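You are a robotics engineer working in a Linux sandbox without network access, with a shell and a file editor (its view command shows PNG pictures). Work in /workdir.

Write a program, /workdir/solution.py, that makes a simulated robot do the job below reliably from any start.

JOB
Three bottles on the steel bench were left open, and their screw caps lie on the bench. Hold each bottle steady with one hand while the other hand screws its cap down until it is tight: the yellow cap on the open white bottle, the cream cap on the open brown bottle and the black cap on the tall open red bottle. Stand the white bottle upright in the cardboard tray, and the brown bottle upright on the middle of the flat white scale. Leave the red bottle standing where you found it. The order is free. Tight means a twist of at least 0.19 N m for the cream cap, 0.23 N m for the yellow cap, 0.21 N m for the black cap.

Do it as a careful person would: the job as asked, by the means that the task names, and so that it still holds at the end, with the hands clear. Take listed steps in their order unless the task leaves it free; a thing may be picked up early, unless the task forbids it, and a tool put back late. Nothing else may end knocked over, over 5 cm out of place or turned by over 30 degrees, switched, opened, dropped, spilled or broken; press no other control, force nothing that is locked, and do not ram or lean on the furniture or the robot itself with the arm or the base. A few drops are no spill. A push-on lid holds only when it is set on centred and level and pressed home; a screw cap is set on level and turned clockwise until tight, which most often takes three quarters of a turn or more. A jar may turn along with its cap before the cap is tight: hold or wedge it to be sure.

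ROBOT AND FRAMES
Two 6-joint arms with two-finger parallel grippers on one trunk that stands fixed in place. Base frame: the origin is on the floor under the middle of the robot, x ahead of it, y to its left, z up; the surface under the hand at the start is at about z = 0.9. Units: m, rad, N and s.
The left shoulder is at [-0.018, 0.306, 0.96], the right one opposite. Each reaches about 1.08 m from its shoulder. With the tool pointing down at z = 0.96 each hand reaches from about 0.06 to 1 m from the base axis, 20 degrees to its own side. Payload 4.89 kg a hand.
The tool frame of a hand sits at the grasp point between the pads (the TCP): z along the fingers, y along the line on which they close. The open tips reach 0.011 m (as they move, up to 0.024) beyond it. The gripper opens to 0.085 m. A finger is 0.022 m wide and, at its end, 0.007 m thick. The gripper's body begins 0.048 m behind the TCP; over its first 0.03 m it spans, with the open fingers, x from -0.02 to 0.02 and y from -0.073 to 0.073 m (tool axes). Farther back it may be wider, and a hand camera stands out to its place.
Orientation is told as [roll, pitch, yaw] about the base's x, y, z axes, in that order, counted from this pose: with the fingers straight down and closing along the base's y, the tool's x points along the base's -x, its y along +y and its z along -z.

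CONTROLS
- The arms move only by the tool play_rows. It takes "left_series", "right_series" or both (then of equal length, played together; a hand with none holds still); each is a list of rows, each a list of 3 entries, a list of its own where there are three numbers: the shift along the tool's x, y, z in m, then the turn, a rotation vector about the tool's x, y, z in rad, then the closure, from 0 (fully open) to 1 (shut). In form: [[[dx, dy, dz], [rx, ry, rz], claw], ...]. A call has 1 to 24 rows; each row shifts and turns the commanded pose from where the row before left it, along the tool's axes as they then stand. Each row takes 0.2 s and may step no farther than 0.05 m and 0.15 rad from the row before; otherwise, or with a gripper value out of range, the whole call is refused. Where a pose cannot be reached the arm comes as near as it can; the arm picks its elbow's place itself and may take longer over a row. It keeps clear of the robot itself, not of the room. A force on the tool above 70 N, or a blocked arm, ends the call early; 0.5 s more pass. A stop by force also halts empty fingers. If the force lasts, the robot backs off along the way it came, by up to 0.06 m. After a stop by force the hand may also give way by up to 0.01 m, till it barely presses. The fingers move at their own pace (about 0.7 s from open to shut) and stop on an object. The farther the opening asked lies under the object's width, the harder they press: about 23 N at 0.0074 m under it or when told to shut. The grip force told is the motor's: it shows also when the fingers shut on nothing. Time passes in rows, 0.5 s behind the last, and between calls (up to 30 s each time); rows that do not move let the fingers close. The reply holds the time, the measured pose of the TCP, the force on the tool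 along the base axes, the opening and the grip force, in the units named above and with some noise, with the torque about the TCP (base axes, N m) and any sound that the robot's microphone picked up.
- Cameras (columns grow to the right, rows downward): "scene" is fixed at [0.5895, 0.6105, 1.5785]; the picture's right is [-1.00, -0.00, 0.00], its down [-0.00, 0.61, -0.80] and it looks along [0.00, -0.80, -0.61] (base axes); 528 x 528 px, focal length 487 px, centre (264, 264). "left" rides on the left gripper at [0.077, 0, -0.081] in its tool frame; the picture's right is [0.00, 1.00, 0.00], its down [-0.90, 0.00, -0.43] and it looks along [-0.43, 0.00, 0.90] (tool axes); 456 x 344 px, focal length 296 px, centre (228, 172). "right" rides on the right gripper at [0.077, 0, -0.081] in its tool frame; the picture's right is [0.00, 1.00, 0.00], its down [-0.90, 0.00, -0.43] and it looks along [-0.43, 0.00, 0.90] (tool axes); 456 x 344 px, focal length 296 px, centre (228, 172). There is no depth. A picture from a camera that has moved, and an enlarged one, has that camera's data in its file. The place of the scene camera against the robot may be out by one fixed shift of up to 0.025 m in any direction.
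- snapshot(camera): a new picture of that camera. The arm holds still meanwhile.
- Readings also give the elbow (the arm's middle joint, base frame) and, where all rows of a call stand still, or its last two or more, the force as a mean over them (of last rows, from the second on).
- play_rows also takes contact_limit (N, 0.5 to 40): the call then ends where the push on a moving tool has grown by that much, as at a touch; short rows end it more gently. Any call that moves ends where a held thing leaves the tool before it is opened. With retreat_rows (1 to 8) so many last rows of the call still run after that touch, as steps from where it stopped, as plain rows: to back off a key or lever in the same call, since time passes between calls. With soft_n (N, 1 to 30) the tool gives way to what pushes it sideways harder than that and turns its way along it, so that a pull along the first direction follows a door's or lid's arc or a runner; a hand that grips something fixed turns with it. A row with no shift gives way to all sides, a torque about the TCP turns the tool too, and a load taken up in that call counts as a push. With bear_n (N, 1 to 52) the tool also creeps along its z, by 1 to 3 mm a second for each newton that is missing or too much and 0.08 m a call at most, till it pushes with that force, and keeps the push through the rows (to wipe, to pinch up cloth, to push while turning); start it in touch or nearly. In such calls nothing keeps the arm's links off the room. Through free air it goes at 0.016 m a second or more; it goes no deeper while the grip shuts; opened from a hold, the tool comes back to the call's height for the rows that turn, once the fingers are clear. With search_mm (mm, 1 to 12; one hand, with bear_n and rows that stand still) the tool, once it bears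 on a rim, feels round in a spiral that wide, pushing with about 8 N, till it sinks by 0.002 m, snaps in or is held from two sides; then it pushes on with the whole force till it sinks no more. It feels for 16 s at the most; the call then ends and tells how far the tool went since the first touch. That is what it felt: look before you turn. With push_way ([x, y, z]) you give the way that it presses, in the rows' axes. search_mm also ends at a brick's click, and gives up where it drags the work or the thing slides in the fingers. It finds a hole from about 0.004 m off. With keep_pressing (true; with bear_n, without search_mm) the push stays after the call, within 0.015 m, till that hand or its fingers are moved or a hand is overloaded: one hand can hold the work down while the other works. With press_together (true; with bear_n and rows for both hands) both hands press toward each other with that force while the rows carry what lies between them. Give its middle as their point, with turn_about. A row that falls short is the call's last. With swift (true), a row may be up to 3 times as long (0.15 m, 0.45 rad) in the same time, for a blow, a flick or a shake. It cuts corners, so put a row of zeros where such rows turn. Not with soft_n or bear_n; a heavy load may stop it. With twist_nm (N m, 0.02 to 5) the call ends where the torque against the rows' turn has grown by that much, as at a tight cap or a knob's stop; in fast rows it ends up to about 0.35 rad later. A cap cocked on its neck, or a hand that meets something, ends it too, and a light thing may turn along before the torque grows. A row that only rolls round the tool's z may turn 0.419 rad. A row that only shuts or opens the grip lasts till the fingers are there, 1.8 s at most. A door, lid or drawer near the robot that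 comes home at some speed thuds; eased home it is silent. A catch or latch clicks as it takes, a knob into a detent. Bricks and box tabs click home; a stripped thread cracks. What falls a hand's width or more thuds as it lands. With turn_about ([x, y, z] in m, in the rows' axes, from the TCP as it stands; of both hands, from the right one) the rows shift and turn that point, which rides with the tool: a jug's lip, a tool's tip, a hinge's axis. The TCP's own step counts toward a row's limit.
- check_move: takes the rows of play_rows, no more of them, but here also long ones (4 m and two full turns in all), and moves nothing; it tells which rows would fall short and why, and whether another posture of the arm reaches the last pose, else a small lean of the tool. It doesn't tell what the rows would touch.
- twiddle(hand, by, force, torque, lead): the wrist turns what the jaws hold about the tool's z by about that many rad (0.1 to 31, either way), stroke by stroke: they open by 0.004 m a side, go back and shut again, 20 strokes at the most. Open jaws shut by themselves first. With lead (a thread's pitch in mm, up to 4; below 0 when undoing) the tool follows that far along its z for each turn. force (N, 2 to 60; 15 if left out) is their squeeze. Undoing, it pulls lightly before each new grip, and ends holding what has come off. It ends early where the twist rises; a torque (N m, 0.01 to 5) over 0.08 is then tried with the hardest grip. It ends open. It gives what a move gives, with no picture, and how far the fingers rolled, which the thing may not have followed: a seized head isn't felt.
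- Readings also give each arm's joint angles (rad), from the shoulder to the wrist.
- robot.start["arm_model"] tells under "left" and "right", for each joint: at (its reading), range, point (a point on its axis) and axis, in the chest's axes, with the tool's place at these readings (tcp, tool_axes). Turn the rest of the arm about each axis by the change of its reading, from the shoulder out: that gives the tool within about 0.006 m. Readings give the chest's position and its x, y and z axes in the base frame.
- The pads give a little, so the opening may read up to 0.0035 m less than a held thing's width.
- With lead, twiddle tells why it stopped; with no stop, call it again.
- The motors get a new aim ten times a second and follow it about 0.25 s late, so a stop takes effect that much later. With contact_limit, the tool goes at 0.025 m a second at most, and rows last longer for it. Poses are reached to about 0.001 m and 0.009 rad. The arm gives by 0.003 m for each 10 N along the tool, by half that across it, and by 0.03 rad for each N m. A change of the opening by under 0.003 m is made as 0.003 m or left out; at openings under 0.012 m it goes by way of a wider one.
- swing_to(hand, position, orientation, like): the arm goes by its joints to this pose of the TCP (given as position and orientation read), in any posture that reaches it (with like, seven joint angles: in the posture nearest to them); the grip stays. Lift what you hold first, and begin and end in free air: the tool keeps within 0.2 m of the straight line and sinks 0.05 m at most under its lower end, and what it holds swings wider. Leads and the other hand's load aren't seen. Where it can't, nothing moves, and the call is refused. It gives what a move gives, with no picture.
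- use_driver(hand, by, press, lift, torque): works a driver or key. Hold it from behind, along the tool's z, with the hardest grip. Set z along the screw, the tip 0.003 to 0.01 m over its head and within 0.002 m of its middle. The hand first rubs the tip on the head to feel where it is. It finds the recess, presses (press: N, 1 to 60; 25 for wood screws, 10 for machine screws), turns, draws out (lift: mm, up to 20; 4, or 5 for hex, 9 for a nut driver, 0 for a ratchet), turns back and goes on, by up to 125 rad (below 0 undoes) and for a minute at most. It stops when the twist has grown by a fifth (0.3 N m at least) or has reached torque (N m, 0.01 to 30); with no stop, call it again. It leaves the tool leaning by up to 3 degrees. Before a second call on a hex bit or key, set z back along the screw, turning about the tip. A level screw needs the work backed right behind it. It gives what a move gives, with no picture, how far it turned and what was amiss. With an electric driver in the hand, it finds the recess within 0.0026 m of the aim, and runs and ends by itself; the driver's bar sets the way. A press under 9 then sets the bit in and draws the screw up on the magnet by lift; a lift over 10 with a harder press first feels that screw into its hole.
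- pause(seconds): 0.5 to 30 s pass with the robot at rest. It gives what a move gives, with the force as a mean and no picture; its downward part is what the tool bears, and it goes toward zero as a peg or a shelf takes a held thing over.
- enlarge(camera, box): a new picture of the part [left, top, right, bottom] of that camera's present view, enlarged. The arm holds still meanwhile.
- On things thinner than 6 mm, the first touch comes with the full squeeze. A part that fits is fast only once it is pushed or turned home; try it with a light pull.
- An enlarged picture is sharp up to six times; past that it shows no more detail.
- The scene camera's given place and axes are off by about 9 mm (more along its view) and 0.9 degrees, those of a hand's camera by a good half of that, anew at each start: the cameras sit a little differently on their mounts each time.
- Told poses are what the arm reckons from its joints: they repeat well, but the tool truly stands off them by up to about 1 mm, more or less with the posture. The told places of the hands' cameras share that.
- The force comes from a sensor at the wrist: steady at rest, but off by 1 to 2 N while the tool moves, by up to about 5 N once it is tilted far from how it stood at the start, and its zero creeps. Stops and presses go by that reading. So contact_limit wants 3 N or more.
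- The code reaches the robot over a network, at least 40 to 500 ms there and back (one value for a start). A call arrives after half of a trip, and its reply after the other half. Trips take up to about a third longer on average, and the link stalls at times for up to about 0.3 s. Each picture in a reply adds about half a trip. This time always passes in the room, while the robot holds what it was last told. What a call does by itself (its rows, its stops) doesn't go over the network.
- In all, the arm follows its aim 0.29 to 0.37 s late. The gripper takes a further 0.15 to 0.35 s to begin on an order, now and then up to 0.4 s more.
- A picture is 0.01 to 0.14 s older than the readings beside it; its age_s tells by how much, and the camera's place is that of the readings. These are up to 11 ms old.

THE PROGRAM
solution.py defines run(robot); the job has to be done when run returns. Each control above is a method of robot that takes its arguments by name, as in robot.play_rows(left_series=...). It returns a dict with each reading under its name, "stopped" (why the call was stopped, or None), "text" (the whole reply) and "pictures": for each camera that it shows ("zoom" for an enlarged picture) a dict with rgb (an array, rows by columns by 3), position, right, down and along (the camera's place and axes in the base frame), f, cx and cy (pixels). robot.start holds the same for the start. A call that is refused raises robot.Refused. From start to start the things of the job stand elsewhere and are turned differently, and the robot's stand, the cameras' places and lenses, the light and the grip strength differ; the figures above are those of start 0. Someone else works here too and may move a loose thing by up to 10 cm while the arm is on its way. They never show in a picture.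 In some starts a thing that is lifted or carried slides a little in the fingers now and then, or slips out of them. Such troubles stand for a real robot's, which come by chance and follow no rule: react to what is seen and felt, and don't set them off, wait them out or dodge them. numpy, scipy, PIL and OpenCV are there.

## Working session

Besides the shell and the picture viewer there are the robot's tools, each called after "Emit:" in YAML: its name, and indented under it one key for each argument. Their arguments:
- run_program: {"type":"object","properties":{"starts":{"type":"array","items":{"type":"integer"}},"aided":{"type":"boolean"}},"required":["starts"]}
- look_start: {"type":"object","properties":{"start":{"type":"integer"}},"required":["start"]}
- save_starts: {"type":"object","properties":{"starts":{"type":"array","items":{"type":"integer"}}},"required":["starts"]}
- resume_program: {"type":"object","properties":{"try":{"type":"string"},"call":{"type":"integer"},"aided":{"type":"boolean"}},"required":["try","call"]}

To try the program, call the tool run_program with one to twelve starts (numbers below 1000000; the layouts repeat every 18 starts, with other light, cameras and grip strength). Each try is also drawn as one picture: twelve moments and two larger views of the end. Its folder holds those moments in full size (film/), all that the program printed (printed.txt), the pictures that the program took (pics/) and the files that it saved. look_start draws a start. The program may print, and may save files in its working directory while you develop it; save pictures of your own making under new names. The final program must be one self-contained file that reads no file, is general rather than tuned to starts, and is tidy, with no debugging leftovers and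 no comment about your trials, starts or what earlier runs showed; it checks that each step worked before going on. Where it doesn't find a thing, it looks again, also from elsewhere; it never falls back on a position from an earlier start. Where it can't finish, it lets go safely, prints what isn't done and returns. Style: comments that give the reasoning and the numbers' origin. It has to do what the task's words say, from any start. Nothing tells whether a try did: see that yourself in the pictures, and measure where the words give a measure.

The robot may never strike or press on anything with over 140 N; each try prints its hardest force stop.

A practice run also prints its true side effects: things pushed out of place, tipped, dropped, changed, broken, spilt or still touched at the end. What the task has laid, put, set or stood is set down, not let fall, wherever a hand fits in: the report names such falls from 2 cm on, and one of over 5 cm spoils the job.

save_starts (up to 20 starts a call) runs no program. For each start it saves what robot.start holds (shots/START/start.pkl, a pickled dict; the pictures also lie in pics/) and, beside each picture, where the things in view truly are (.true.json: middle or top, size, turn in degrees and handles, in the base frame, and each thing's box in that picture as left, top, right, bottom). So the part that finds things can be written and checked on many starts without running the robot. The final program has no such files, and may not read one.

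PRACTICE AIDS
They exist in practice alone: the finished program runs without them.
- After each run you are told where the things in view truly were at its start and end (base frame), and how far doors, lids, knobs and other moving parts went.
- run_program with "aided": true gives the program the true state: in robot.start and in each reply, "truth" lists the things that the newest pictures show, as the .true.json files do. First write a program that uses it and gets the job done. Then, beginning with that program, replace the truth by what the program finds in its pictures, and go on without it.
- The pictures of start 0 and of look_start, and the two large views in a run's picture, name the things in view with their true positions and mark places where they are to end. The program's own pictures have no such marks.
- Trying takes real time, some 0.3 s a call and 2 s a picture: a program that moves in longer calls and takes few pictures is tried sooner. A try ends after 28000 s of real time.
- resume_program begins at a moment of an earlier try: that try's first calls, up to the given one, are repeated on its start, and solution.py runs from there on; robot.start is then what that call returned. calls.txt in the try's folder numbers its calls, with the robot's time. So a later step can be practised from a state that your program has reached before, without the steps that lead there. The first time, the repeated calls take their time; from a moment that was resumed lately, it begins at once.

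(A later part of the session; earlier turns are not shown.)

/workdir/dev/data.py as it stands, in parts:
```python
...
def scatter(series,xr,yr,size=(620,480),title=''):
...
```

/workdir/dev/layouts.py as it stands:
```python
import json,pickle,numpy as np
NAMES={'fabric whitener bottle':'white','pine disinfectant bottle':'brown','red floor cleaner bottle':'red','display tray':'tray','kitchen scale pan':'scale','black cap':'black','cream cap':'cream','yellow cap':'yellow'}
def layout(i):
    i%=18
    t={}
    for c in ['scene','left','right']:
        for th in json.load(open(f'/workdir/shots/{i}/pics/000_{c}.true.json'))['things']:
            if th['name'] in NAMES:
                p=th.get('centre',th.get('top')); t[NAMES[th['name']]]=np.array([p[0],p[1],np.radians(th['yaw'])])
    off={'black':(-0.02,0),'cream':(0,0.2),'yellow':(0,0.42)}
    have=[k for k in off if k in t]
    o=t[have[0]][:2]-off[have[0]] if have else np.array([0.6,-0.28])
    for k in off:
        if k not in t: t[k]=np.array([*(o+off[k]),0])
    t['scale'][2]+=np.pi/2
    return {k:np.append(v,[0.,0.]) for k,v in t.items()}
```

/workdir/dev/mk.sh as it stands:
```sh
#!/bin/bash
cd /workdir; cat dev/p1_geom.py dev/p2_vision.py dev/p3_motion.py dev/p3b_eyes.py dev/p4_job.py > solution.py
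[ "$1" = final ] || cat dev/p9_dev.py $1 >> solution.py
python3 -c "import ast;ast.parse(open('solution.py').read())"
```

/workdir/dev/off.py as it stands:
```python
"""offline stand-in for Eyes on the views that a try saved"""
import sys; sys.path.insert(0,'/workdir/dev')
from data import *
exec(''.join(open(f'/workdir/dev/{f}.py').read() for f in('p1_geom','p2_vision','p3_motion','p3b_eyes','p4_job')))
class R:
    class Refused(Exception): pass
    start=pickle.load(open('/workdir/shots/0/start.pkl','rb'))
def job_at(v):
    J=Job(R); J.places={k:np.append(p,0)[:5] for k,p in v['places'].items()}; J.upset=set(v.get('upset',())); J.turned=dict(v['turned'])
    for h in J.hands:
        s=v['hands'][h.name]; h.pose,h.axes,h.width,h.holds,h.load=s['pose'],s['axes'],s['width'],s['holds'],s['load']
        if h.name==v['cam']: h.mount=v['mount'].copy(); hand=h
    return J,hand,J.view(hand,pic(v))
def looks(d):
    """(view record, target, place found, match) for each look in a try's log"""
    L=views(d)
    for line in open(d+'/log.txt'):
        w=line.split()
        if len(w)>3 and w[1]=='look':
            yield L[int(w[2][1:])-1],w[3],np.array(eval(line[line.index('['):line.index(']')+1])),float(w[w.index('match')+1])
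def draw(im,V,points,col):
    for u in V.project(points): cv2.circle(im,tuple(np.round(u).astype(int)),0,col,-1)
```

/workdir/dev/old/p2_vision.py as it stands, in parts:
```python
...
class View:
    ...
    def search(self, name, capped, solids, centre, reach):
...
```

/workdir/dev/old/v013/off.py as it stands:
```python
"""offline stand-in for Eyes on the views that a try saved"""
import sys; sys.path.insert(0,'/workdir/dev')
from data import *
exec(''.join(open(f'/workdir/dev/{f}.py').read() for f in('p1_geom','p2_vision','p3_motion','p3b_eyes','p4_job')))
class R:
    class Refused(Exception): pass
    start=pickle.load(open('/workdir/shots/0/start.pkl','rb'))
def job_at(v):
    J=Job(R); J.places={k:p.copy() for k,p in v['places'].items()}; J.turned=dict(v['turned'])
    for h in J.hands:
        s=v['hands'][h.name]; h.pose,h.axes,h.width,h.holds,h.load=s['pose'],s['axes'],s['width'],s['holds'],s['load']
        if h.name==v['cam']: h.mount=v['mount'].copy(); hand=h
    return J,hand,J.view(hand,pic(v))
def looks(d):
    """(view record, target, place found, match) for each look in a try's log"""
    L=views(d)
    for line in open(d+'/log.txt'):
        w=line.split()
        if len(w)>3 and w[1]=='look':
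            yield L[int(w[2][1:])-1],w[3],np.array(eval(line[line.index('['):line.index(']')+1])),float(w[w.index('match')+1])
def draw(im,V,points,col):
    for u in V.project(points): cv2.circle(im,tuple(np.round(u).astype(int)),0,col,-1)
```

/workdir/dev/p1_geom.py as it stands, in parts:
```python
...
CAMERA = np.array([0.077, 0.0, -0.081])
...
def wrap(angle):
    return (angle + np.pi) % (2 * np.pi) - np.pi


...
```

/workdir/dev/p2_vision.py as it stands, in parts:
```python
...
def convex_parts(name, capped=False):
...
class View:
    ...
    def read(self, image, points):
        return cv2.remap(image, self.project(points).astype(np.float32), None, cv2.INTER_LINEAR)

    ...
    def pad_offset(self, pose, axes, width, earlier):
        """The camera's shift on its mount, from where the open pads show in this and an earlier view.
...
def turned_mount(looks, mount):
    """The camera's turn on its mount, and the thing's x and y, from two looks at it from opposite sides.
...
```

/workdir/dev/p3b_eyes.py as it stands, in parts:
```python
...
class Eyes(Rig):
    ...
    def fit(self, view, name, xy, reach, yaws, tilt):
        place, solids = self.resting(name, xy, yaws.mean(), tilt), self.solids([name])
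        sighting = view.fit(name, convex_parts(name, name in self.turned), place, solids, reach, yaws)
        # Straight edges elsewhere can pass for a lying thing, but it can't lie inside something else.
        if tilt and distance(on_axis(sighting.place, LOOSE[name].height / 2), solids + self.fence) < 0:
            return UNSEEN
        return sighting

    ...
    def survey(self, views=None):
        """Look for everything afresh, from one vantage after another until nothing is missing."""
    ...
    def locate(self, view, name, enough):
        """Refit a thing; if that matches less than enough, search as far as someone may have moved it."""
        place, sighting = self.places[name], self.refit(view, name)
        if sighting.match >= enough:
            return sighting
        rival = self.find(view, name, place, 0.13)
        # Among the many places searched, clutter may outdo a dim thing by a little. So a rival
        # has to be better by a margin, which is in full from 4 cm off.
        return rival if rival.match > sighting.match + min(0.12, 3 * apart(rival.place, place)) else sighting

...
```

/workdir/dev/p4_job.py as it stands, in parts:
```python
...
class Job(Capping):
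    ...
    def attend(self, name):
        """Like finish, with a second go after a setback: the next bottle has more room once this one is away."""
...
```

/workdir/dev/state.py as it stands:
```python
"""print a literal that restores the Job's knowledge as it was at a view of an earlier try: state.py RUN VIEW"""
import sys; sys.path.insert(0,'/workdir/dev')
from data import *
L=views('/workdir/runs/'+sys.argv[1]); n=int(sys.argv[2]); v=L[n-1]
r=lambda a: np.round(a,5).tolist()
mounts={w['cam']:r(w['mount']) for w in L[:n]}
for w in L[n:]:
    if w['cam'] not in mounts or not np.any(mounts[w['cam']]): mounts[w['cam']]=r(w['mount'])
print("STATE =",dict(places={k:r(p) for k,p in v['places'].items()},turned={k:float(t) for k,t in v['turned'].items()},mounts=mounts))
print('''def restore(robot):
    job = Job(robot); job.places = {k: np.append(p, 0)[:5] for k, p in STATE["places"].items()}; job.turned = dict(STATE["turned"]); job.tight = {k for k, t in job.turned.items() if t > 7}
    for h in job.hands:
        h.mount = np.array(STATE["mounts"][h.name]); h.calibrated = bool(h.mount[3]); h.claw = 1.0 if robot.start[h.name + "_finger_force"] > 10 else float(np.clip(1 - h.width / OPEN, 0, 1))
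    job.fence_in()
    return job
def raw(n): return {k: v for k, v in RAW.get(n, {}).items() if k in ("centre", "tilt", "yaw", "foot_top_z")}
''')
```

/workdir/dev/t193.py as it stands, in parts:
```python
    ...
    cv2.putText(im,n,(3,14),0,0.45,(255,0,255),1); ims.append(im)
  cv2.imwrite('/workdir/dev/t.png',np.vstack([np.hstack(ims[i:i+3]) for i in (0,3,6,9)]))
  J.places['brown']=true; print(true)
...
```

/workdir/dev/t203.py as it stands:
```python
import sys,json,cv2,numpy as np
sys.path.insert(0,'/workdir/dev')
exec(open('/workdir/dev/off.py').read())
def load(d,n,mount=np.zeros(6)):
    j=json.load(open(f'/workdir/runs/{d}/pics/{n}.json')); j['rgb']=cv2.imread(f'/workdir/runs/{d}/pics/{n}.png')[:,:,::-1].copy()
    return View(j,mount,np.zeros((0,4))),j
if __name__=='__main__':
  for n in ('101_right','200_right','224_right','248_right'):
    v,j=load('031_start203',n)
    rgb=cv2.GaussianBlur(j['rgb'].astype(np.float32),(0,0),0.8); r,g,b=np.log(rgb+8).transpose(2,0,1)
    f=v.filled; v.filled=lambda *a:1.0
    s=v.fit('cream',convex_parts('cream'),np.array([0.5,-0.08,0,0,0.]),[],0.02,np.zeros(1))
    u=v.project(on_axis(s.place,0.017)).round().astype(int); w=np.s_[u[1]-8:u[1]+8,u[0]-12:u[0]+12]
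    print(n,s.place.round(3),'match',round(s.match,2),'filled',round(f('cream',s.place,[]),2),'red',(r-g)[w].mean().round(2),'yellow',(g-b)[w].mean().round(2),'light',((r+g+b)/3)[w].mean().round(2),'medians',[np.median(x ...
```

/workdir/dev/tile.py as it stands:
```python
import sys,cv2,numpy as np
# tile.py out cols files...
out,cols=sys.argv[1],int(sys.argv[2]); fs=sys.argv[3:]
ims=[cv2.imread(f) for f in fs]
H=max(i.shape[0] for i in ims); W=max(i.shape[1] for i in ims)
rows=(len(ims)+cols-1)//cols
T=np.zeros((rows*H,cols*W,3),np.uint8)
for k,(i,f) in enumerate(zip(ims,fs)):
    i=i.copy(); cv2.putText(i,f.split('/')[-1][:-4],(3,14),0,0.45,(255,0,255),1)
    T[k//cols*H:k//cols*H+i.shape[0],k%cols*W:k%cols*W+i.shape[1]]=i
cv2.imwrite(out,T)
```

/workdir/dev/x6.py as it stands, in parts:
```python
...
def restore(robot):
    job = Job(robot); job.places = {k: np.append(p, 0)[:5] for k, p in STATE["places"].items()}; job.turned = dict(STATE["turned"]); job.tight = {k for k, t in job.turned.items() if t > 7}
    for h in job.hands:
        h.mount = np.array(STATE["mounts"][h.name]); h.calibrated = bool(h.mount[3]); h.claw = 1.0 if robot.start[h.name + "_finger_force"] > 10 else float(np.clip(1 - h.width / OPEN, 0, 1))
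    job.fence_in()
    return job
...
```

View /workdir/dev/ends.png

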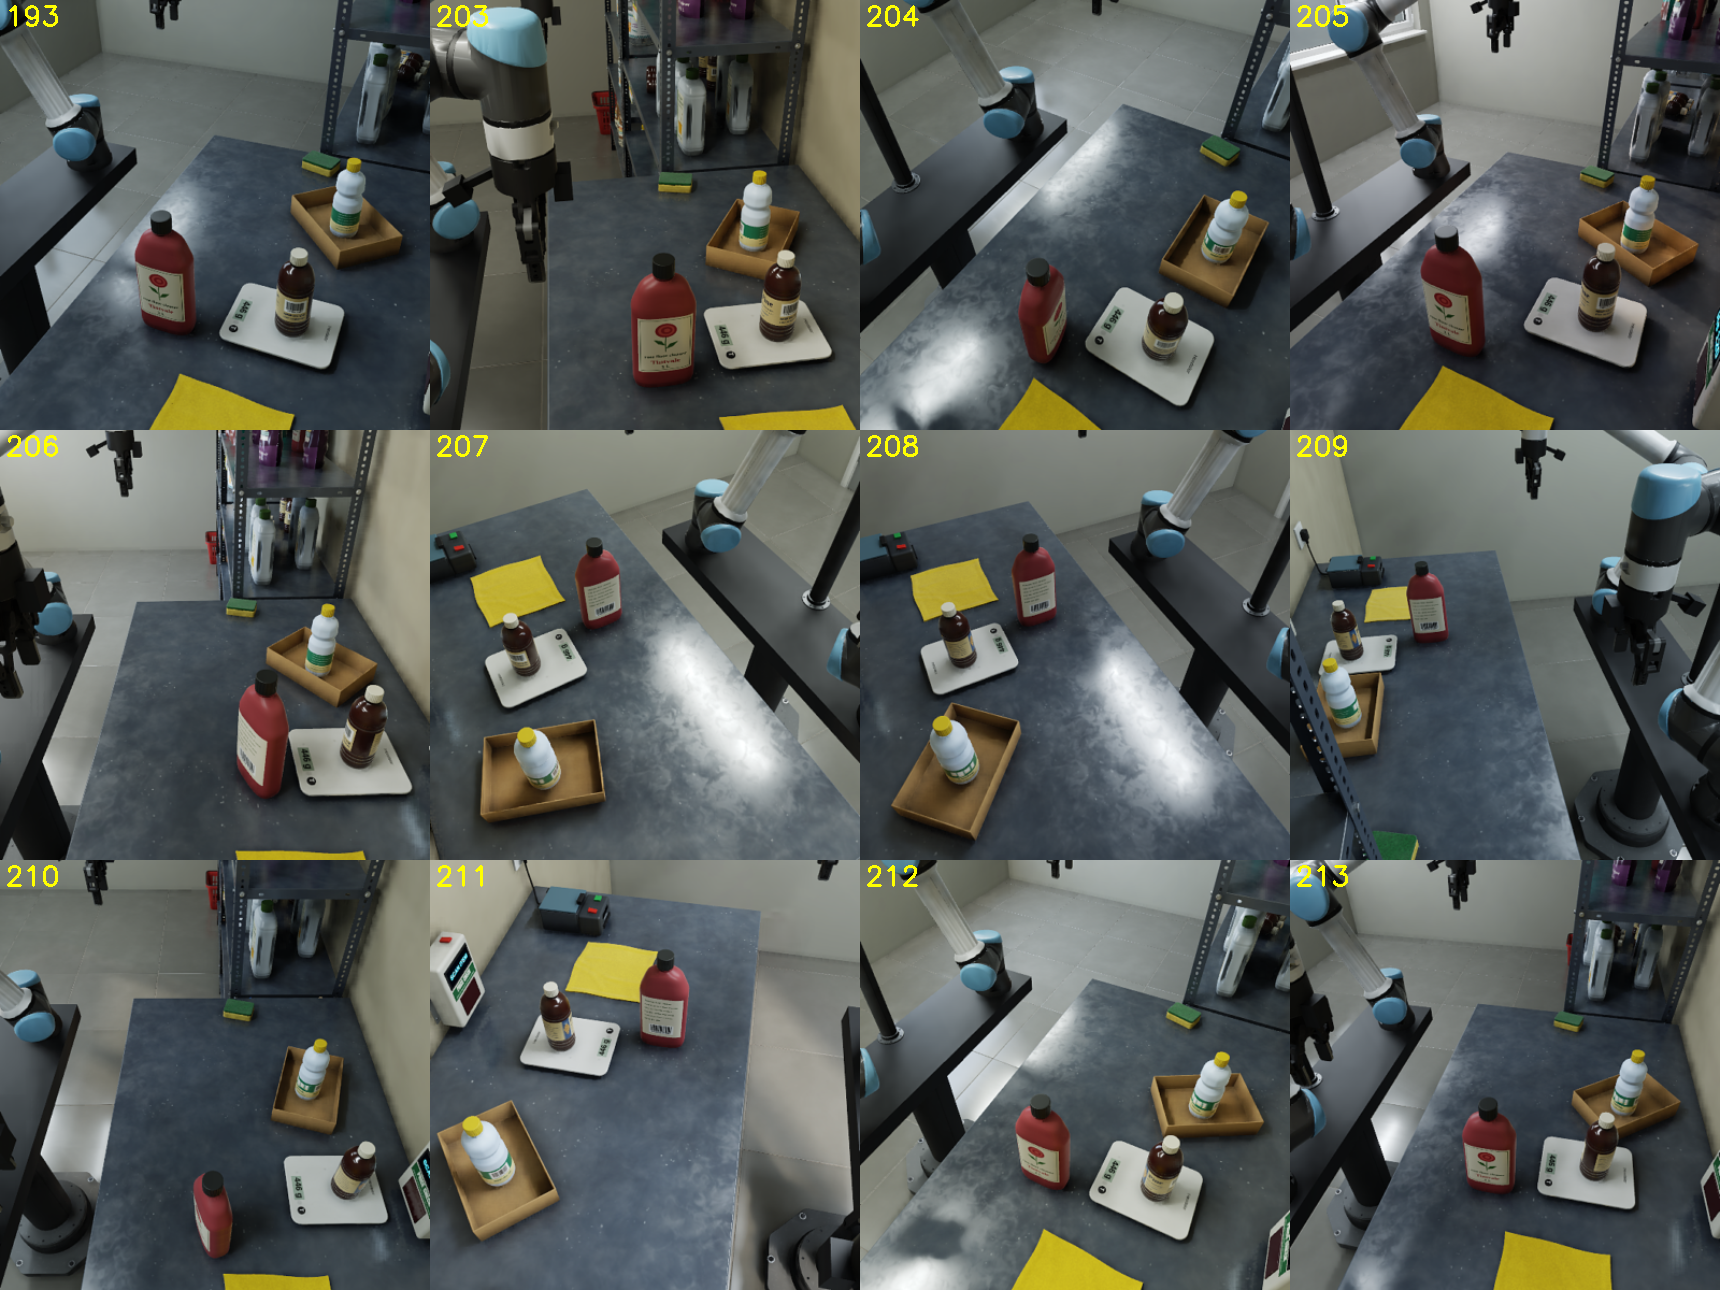

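```bash
cd /workdir && cat > dev/seaterr.py <<'EOF'
import glob,re,numpy as np,sys
sys.path.insert(0,'/workdir/dev')
from data import *
S={}
pose=lambda l:np.array(eval(re.search(r'(\[[^\[\]]*\]) w ',l).group(1)))
for f in sorted(glob.glob('/workdir/runs/02[1-9]*/log.txt')):
    L=open(f).read().splitlines()
    for i,l in enumerate(L):
        w=l.split()
        if w[1]=='seat' and L[i+1].split()[1]=='look' and "contact_limit': 4" in L[i+2]:
            j=i+2
            while L[j+1].split()[1]=='play': j+=1
            a,b=pose(L[i+2]),pose(L[j]); dur=float(L[j].split()[0])-float(L[j-1].split()[0]) if 'search' in L[j] else 0
            c,s=np.cos(a[3]),np.sin(a[3]); d=b[:2]-a[:2]
            prev=[x for x in L[:i] if x.split()[1]=='look' and x.split()[3]==w[4]][-1]; h=1e3*np.array(eval(prev[prev.index('['):prev.index(']')+1]))[:2]
            e=b[:2]-h
            S.setdefault(w[4],[]).append((d[0]*c+d[1]*s,-d[0]*s+d[1]*c,dur,j-i-2,e[0]*c+e[1]*s,-e[0]*s+e[1]*c,f[-20:-8]))
ims=[]
for k,v in S.items():
    a=np.array([x[:6] for x in v]); m=a[:,3]==2
    print(k,len(a),'direct',(a[:,3]==0).sum(),'pressed',(a[:,3]==1).sum(),'searched',m.sum(),'mean fwd,side',a[m,:2].mean(0).round(2),'sd',a[m,:2].std(0).round(2),'secs',np.percentile(a[m,2],[50,90,100]).round(1),'| vs hold look',a[:,4:].mean(0).round(2),a[:,4:].std(0).round(2))
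    print('   long',[(x[6],round(x[0],1),round(x[1],1),round(x[2],1)) for x in v if x[2]>9])
    ims.append(scatter([(a[m,0],a[m,1],(0,0,255)),(a[~m,0],a[~m,1],(255,0,0))],(-8,8),(-8,8),(420,420),k))
cv2.imwrite('/workdir/dev/t.png',np.hstack(ims))
EOF
python3 dev/seaterr.py;  P=runs/032_start209/pics; python3 dev/tile.py dev/t2.png 4 $P/114_right.png $P/124_right.png $P/127_right.png $P/132_right.png $P/180_right.png $P/189_right.png $P/192_right.png $P/197_right.png
```

```text
white 71 direct 44 pressed 5 searched 22 mean fwd,side [-1.14 -0.15] sd [2.35 0.78] secs [ 5.  16.1 18.4] | vs hold look [-0.35 -0.29] [1.37 0.92]
   long [('021_start118', np.float64(-7.6), np.float64(-1.2), 18.3), ('025_start158', np.float64(-0.8), np.float64(-0.8), 18.4), ('026_start168', np.float64(-5.9), np.float64(-0.5), 16.9), ('026_start174', np.float64(-3.1), np.float64(-0.5), 9.1)]
brown 71 direct 23 pressed 5 searched 43 mean fwd,side [-1.26 -0.07] sd [2.33 1.11] secs [ 5.2 10.6 18.1] | vs hold look [-0.35 -0.04] [1.87 0.98]
   long [('021_start113', np.float64(6.5), np.float64(-2.1), 17.9), ('022_start129', np.float64(-5.3), np.float64(-0.8), 18.1), ('024_start153', np.float64(-2.5), np.float64(-3.3), 17.9), ('026_start173', np.float64(-4.7), np.float64(-0.1), 11.2), ('27_start2705', np.float64(-6.1), np.float64(-1.4), 17.1)]
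red 69 direct 26 pressed 8 searched 35 mean fwd,side [1.84 0.22] sd [0.99 0.94] secs [ 5.8  7.5 10.2] | vs hold look [-1.51 -0.45] [1.27 0.99]
   long [('021_start118', np.float64(1.6), np.float64(3.0), 10.2), ('025_start162', np.float64(4.1), np.float64(0.3), 9.9)]
```

View /workdir/dev/t.png

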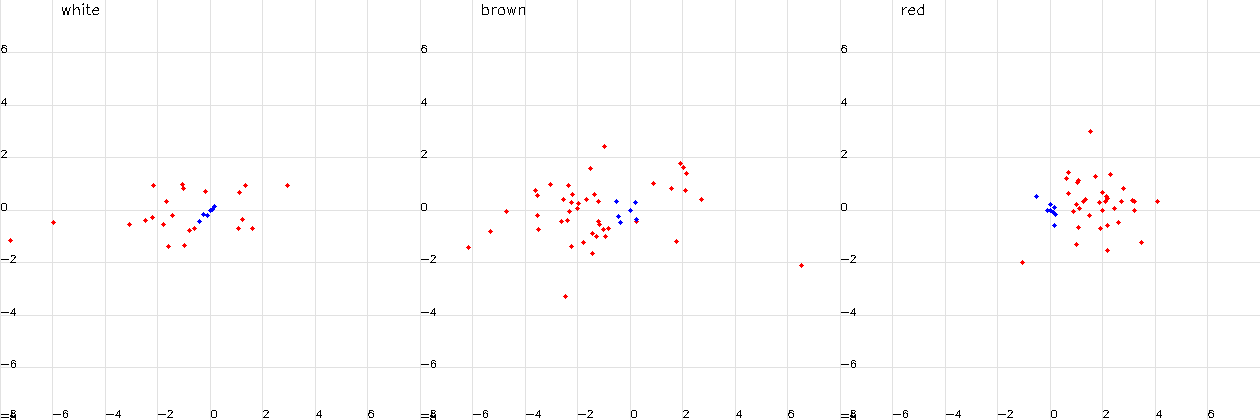

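View /workdir/dev/t2.png

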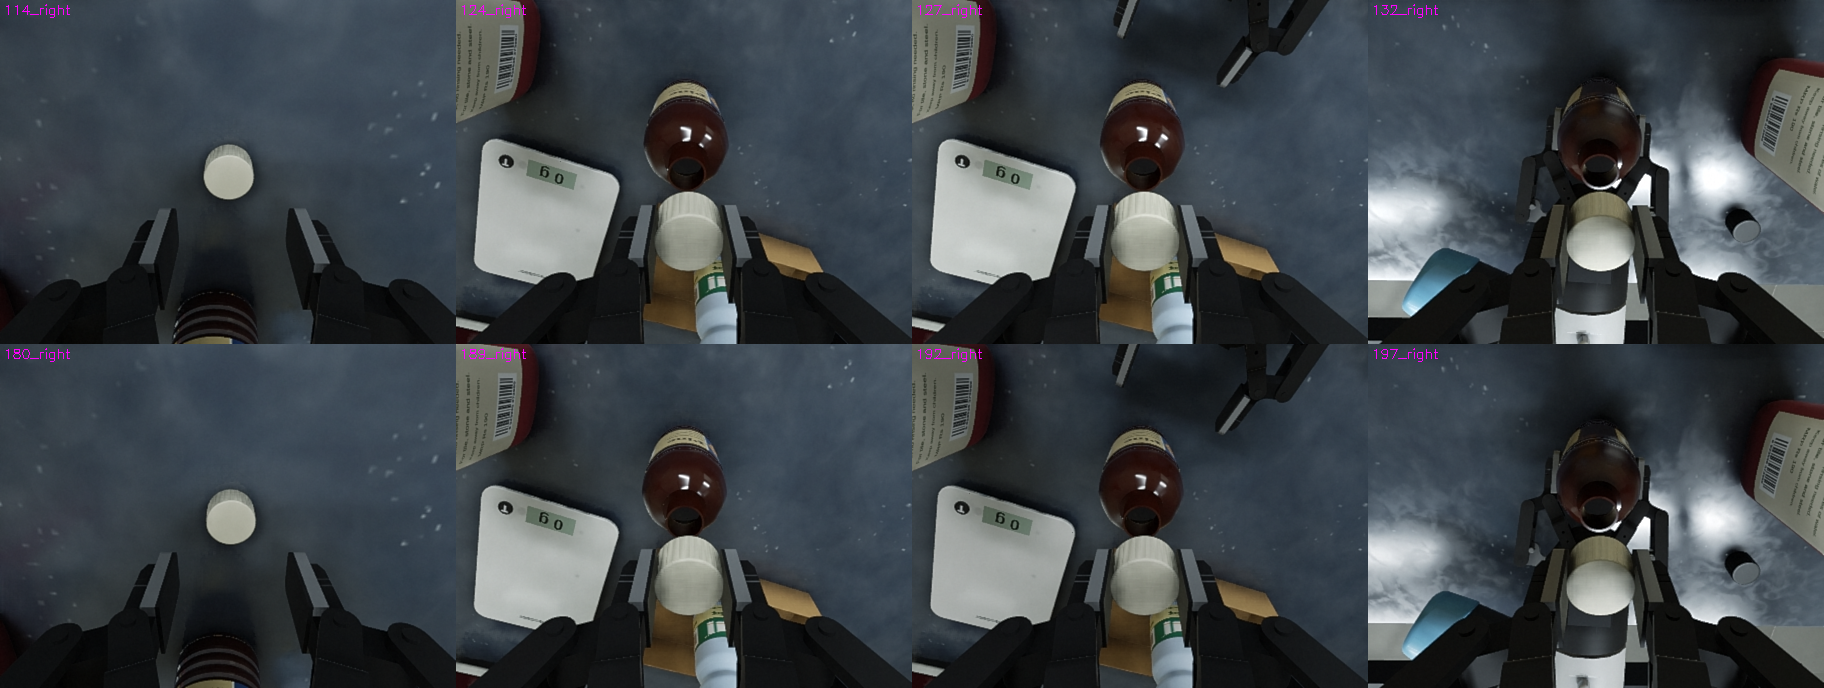

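```bash
cd /workdir && cat > dev/m193.py <<'EOF'
import sys; sys.path.insert(0,'/workdir/dev')
exec(open('/workdir/dev/t203.py').read().split("if __name__")[0])
from layouts import layout
def hand_of(j):
    d=np.array([-0.9,0,-0.43]); d/=np.linalg.norm(d); a=np.array([d[2],0,-d[0]])
    A=np.column_stack([j['right'],j['down'],j['along']])@np.linalg.inv(np.column_stack([(0,1,0),d,a]))
    return np.array(j['position'])-A@CAMERA,A
T=layout(193); mounts={}
for cam,a,b,c,d,name in (('left','000','003','014','018','white'),('right','000','007','105','109','brown')):
    e,_=load('031_start193',f'{a}_{cam}'); v,j=load('031_start193',f'{b}_{cam}'); p,A=hand_of(j)
    m=np.zeros(6); m[:3]=v.pad_offset(p,A,0.0853,e); ls=[]
    for n in (c,d):
        v,j=load('031_start193',f'{n}_{cam}',m); ls.append((v,v.fit(name,convex_parts(name),T[name]*[1,1,0,0,0],[],0.015,np.zeros(1))))
    m,xy=turned_mount(ls,m); mounts[cam]=m.round(5).tolist(); print('#',cam,[round(float(s.match),2) for _,s in ls],xy.round(4),T[name][:2])
T['tray'][2]=wrap(2*T['tray'][2])/2; T['white']=np.array([0.735,0.1,0,0,0]); T['brown']=np.array([0.912,-0.16,0,0.018,0])
print("STATE =",dict(places={k:p.round(4).tolist() for k,p in T.items()},turned={'white':7.6,'brown':7.6},mounts=mounts))
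EOF
python3 dev/m193.py > dev/x7.py; python3 dev/state.py 029_start187 21 | tail -n +2 >> dev/x7.py; cat >> dev/x7.py <<'EOF'
def run(robot):
    job = restore(robot)
    job.origins = {"brown": np.array([0.674, -0.03, 0, 0, 0]), "white": np.array([0.727, 0.099, 0, 0, 0])}
    job.unsettled = {"white", "brown"}; job.upset = {"brown", "cream"}
    job.survey()
    print(job.places["brown"], job.unseen)
    print(job.attend("white"), job.attend("brown"), job.troubles, job.places["brown"])
EOF
head -c 1200 dev/x7.py; dev/mk.sh dev/x7.py; sed -n 144,161p runs/031_start193/calls.txt | tr '\n' ';'
```

```text
# left [0.56, 0.62] [0.727 0.099] [0.727 0.099]
# right [0.5, 0.49] [ 0.6744 -0.0305] [ 0.674 -0.03 ]
STATE = {'places': {'white': [0.735, 0.1, 0.0, 0.0, 0.0], 'brown': [0.912, -0.16, 0.0, 0.018, 0.0], 'red': [0.674, -0.23, 0.0, 0.0, 0.0], 'tray': [0.943, 0.198, 0.733, 0.0, 0.0], 'scale': [0.912, -0.16, 0.0, 0.0, 0.0], 'yellow': [0.6, 0.19, -1.5708, 0.0, 0.0], 'cream': [0.6, -0.03, -1.5708, 0.0, 0.0], 'black': [0.58, -0.23, 0.0, 0.0, 0.0]}, 'turned': {'white': 7.6, 'brown': 7.6}, 'mounts': {'left': [7e-05, -0.0006, -0.01072, -0.00727, 0.00512, 0.0], 'right': [-0.00074, 0.00252, -0.00843, -0.00117, 6e-05, 0.0]}}
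def restore(robot):
    job = Job(robot); job.places = {k: np.append(p, 0)[:5] for k, p in STATE["places"].items()}; job.turned = dict(STATE["turned"]); job.tight = {k for k, t in job.turned.items() if t > 7}
    for h in job.hands:
        h.mount = np.array(STATE["mounts"][h.name]); h.calibrated = bool(h.mount[3]); h.claw = 1.0 if robot.start[h.name + "_finger_force"] > 10 else float(np.clip(1 - h.width / OPEN, 0, 1))
    job.fence_in()
    return job
def raw(n): return {k: v for k, v in RAW.get(n, {}).items() if k in ("centre", "tilt", "yaw", "foot_top_z")}

def run(robot144 336.4 s play_rows;145 337.3 s check_move;146 339.5 s play_rows;147 339.7 s snapshot;148 342.0 s play_rows;149 344.2 s play_rows;150 345.4 s play_rows;151 347.3 s play_rows;152 348.6 s play_rows;153 350.2 s play_rows;154 351.2 s play_rows;155 352.1 s check_move;156 355.5 s play_rows;157 357.3 s play_rows;158 358.2 s check_move;159 360.9 s play_rows;160 361.1 s snapshot;161 362.1 s check_move;
```

Emit:
resume_program:
  try: "031_start193"
  call: 157

```text
start 193: the program ran to its end; ended at 508 s after 75 calls; force stops 0; side effects: none; picture: runs/033_start193/film.png
truly, at the start (base frame, m): fabric whitener bottle middle [0.727, 0.099, 0.998], turned 64.0 degrees; pine disinfectant bottle middle [0.674, -0.03, 0.992], turned -90.0 degrees; red floor cleaner bottle middle [0.674, -0.23, 1.033], turned 0.0 degrees; display tray top [0.943, 0.198, 0.904], turned 42.0 degrees; kitchen scale pan top [0.912, -0.16, 0.918], turned -90.0 degrees; black cap middle [0.58, -0.23, 0.914], turned -90.0 degrees; yellow cap middle [0.6, 0.19, 0.911], turned -90.0 degrees
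truly, at the end (base frame, m): fabric whitener bottle middle [0.943, 0.196, 1.002], turned 84.0 degrees; pine disinfectant bottle middle [0.914, -0.165, 1.01], turned -7.0 degrees; red floor cleaner bottle middle [0.673, -0.232, 1.033], turned -3.0 degrees; display tray top [0.943, 0.198, 0.904], turned 42.0 degrees; cream cap middle [0.914, -0.165, 1.097], turned 136.0 degrees; kitchen scale middle [0.894, -0.16, 0.909], turned -90.0 degrees; kitchen scale tare button middle [0.808, -0.215, 0.919], slid to -0.0 (shut 0.0, open 0.002); yellow cap middle [0.943, 0.196, 1.094], turned -5.0 degrees; cardboard display tray middle [0.943, 0.198, 0.927], turned 42.0 degrees; black cap middle [0.58, -0.23, 0.914], turned -90.0 degrees; price checker switch middle [1.197, -0.245, 1.12], turned to -8.0 degrees (shut 8.0, open -8.0); microfibre cloth middle [0.86, -0.457, 0.903], its own corners [[0.749, -0.343, 0.903], [0.744, -0.56, 0.904], [0.964, -0.567, 0.903], [0.969, -0.349, 0.904]], 100% lying open
truly, parts that move: kitchen scale tare button slides from 0 (shut) to 2 (open) mm: -0 at the start, -0 to -0 on the way, -0 at the end; top bench drawer slides from 0 (shut) to 400 (open) mm: 0 at the start, 0 to 0 on the way, 0 at the end; middle bench drawer slides from 0 (shut) to 400 (open) mm: 0 at the start, 0 to 0 on the way, 0 at the end; price checker switch turns from 8 (shut) to -8 (open) degrees: -8 at the start, -8 to -8 on the way, -8 at the end
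[ 0.693783   -0.07802194 -1.1126474   0.034       1.57079633] set()
False False {} [ 9.12796013e-01 -1.65963495e-01 -5.55111512e-18  1.80000000e-02
  0.00000000e+00]
```

```bash
cd /workdir && dev/mk.sh final && md5sum solution.py && cut -c1-200 runs/033_start193/log.txt | grep -v -E "^ *[0-9.]+ (watch|approach|carry|finish)"
```

```text
88a84f5e8b832e5194496cd7e80f2b16  solution.py
   0.0 survey #0
 364.5   -> survey v2 {'white': ([0.727, 0.099, 0.0, 0.0, 0.0], ''), 'brown': ([0.694, -0.078, -1.113, 0.034, 1.571], ''), 'red': ([0.673, -0.233, -0.061, 0.0, 0.0], ''), 'tray': ([0.943, 0.198, 0.724
 382.3   look v3 tray [0.943, 0.198, 0.724, 0.0, 0.0] shift 0.7 match 0.633 seen 1.0 err  cpu 1.2
 392.6   -> approach left [0.136, 0.004, 0.96, 0.067] [[0.724, 0.1, 1.038, -0.266, 0.96], [0.724, 0.1, 1.083, -0.266, 0.96], [0.832, 0.08, 1.083, -0.406, 0.96], [0.846, 0.095, 1.138, -0.346, 0.96], [0
 392.6   look v4 white [0.728, 0.1, -0.0, 0.0, 0.0] shift 1.4 match 0.644 seen 0.974 err  cpu 0.0
 396.9 haul #17 left
 402.7   tilt v5 0.0
 409.7   play 21 left {'contact_limit': 5}  [940.0, 196.1, 1042.4, 0.072, 0.96] w 0.065 F [1.5, -0.6, -3.1] M 0.07 
 410.9   play 22 left {'contact_limit': 5}  3 (left hand): the force on the tool changed by as much as was asked; the c [939.9, 196.1, 1042.4, 0.072, 0.956] w 0.065 F [1.6, -0.7, -3.1] M 0.08 
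 410.9   -> haul slid 0.392
 418.2   look v6 white [0.941, 0.197, -0.0, 0.004, 0.0] shift 2.2 match 0.69 seen 1.0 err  cpu 1.0
 418.2   look v6 tray [0.944, 0.198, 0.724, 0.0, 0.0] shift 0.3 match 0.567 seen 0.926 err  cpu 1.1
 424.0   look v7 scale [0.912, -0.161, 0.009, 0.0, 0.0] shift 0.5 match 0.636 seen 0.724 err  cpu 1.1
 424.0 plan_turn #30 brown
 424.0   -> plan_turn left [0.09, 0.008, 2.094, 0.067] [0.732, -0.155, 0.941, -1.113, 0.524] [0.646, -0.002] 1.571
 436.3   look v8 brown [0.692, -0.078, -1.086, 0.044, 1.641] shift 1.8 match 0.455 seen 1.0 err  cpu 1.1
 441.5   play 38 left {'contact_limit': 8}  [732.8, -154.4, 945.0, -1.085, 0.454] w 0.085 F [0.8, 0.3, 1.0] M -0.04 
 451.7   play 43 left {'contact_limit': 5}  13 (left hand): the force on the tool changed by as much as was asked; the  [640.7, 1.1, 944.5, -0.436, 0.524] w 0.068 F [0.6, 0.3, -2.7] M -0.02 
 451.7   -> haul slid 3.572
 454.8 plan_turn #45 brown
 454.8   -> plan_turn left [0.09, 0.008, 1.222, 0.067] [0.646, -0.002, 0.942, -0.437, -0.349] [0.674, -0.03] 0.0
 459.3   look v9 brown [0.565, 0.036, -0.437, 0.034, 1.571] shift 3.1 match 0.468 seen 1.0 err  cpu 0.9
 465.2   play 52 left {'contact_limit': 8}  [649.5, -2.8, 941.8, -0.436, -0.349] w 0.085 F [-0.8, 0.2, -0.3] M 0.02 
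 473.4   tilt v10 0.0
 478.2   play 58 left {'contact_limit': 5}  14 (left hand): the force on the tool changed by as much as was asked; the  [667.0, -26.9, 993.2, -0.457, 1.218] w 0.068 F [2.1, -0.1, -3.3] M -0.09 
 478.2   -> haul slid 0.464
 486.2   -> approach left [0.11, 0.004, 0.96, 0.067] [[0.672, -0.028, 1.012, -0.979, 0.96], [0.672, -0.028, 1.057, -0.979, 0.96], [0.706, -0.046, 1.057, -0.981, 0.96], [0.723, -0.056, 1.075, -0.982, 0
 486.2   look v11 brown [0.672, -0.027, -0.455, 0.0, 0.0] shift 3.3 match 0.421 seen 0.87 err  cpu 0.0
 490.4 haul #66 left
 495.9   tilt v12 0.0
 500.7   play 70 left {'contact_limit': 5}  15 (left hand): the force on the tool changed by as much as was asked; the  [910.1, -158.8, 1029.1, -0.994, 0.967] w 0.068 F [1.6, -0.6, -1.2] M -0.07 
 500.7   -> haul slid -0.908
 508.1   look v13 brown [0.913, -0.166, -0.0, 0.018, 0.0] shift 4.7 match 0.588 seen 1.0 err  cpu 1.5
 508.1   look v13 scale [0.911, -0.162, 0.009, 0.0, 0.0] shift 1.0 match 0.555 seen 0.646 err  cpu 1.6
```

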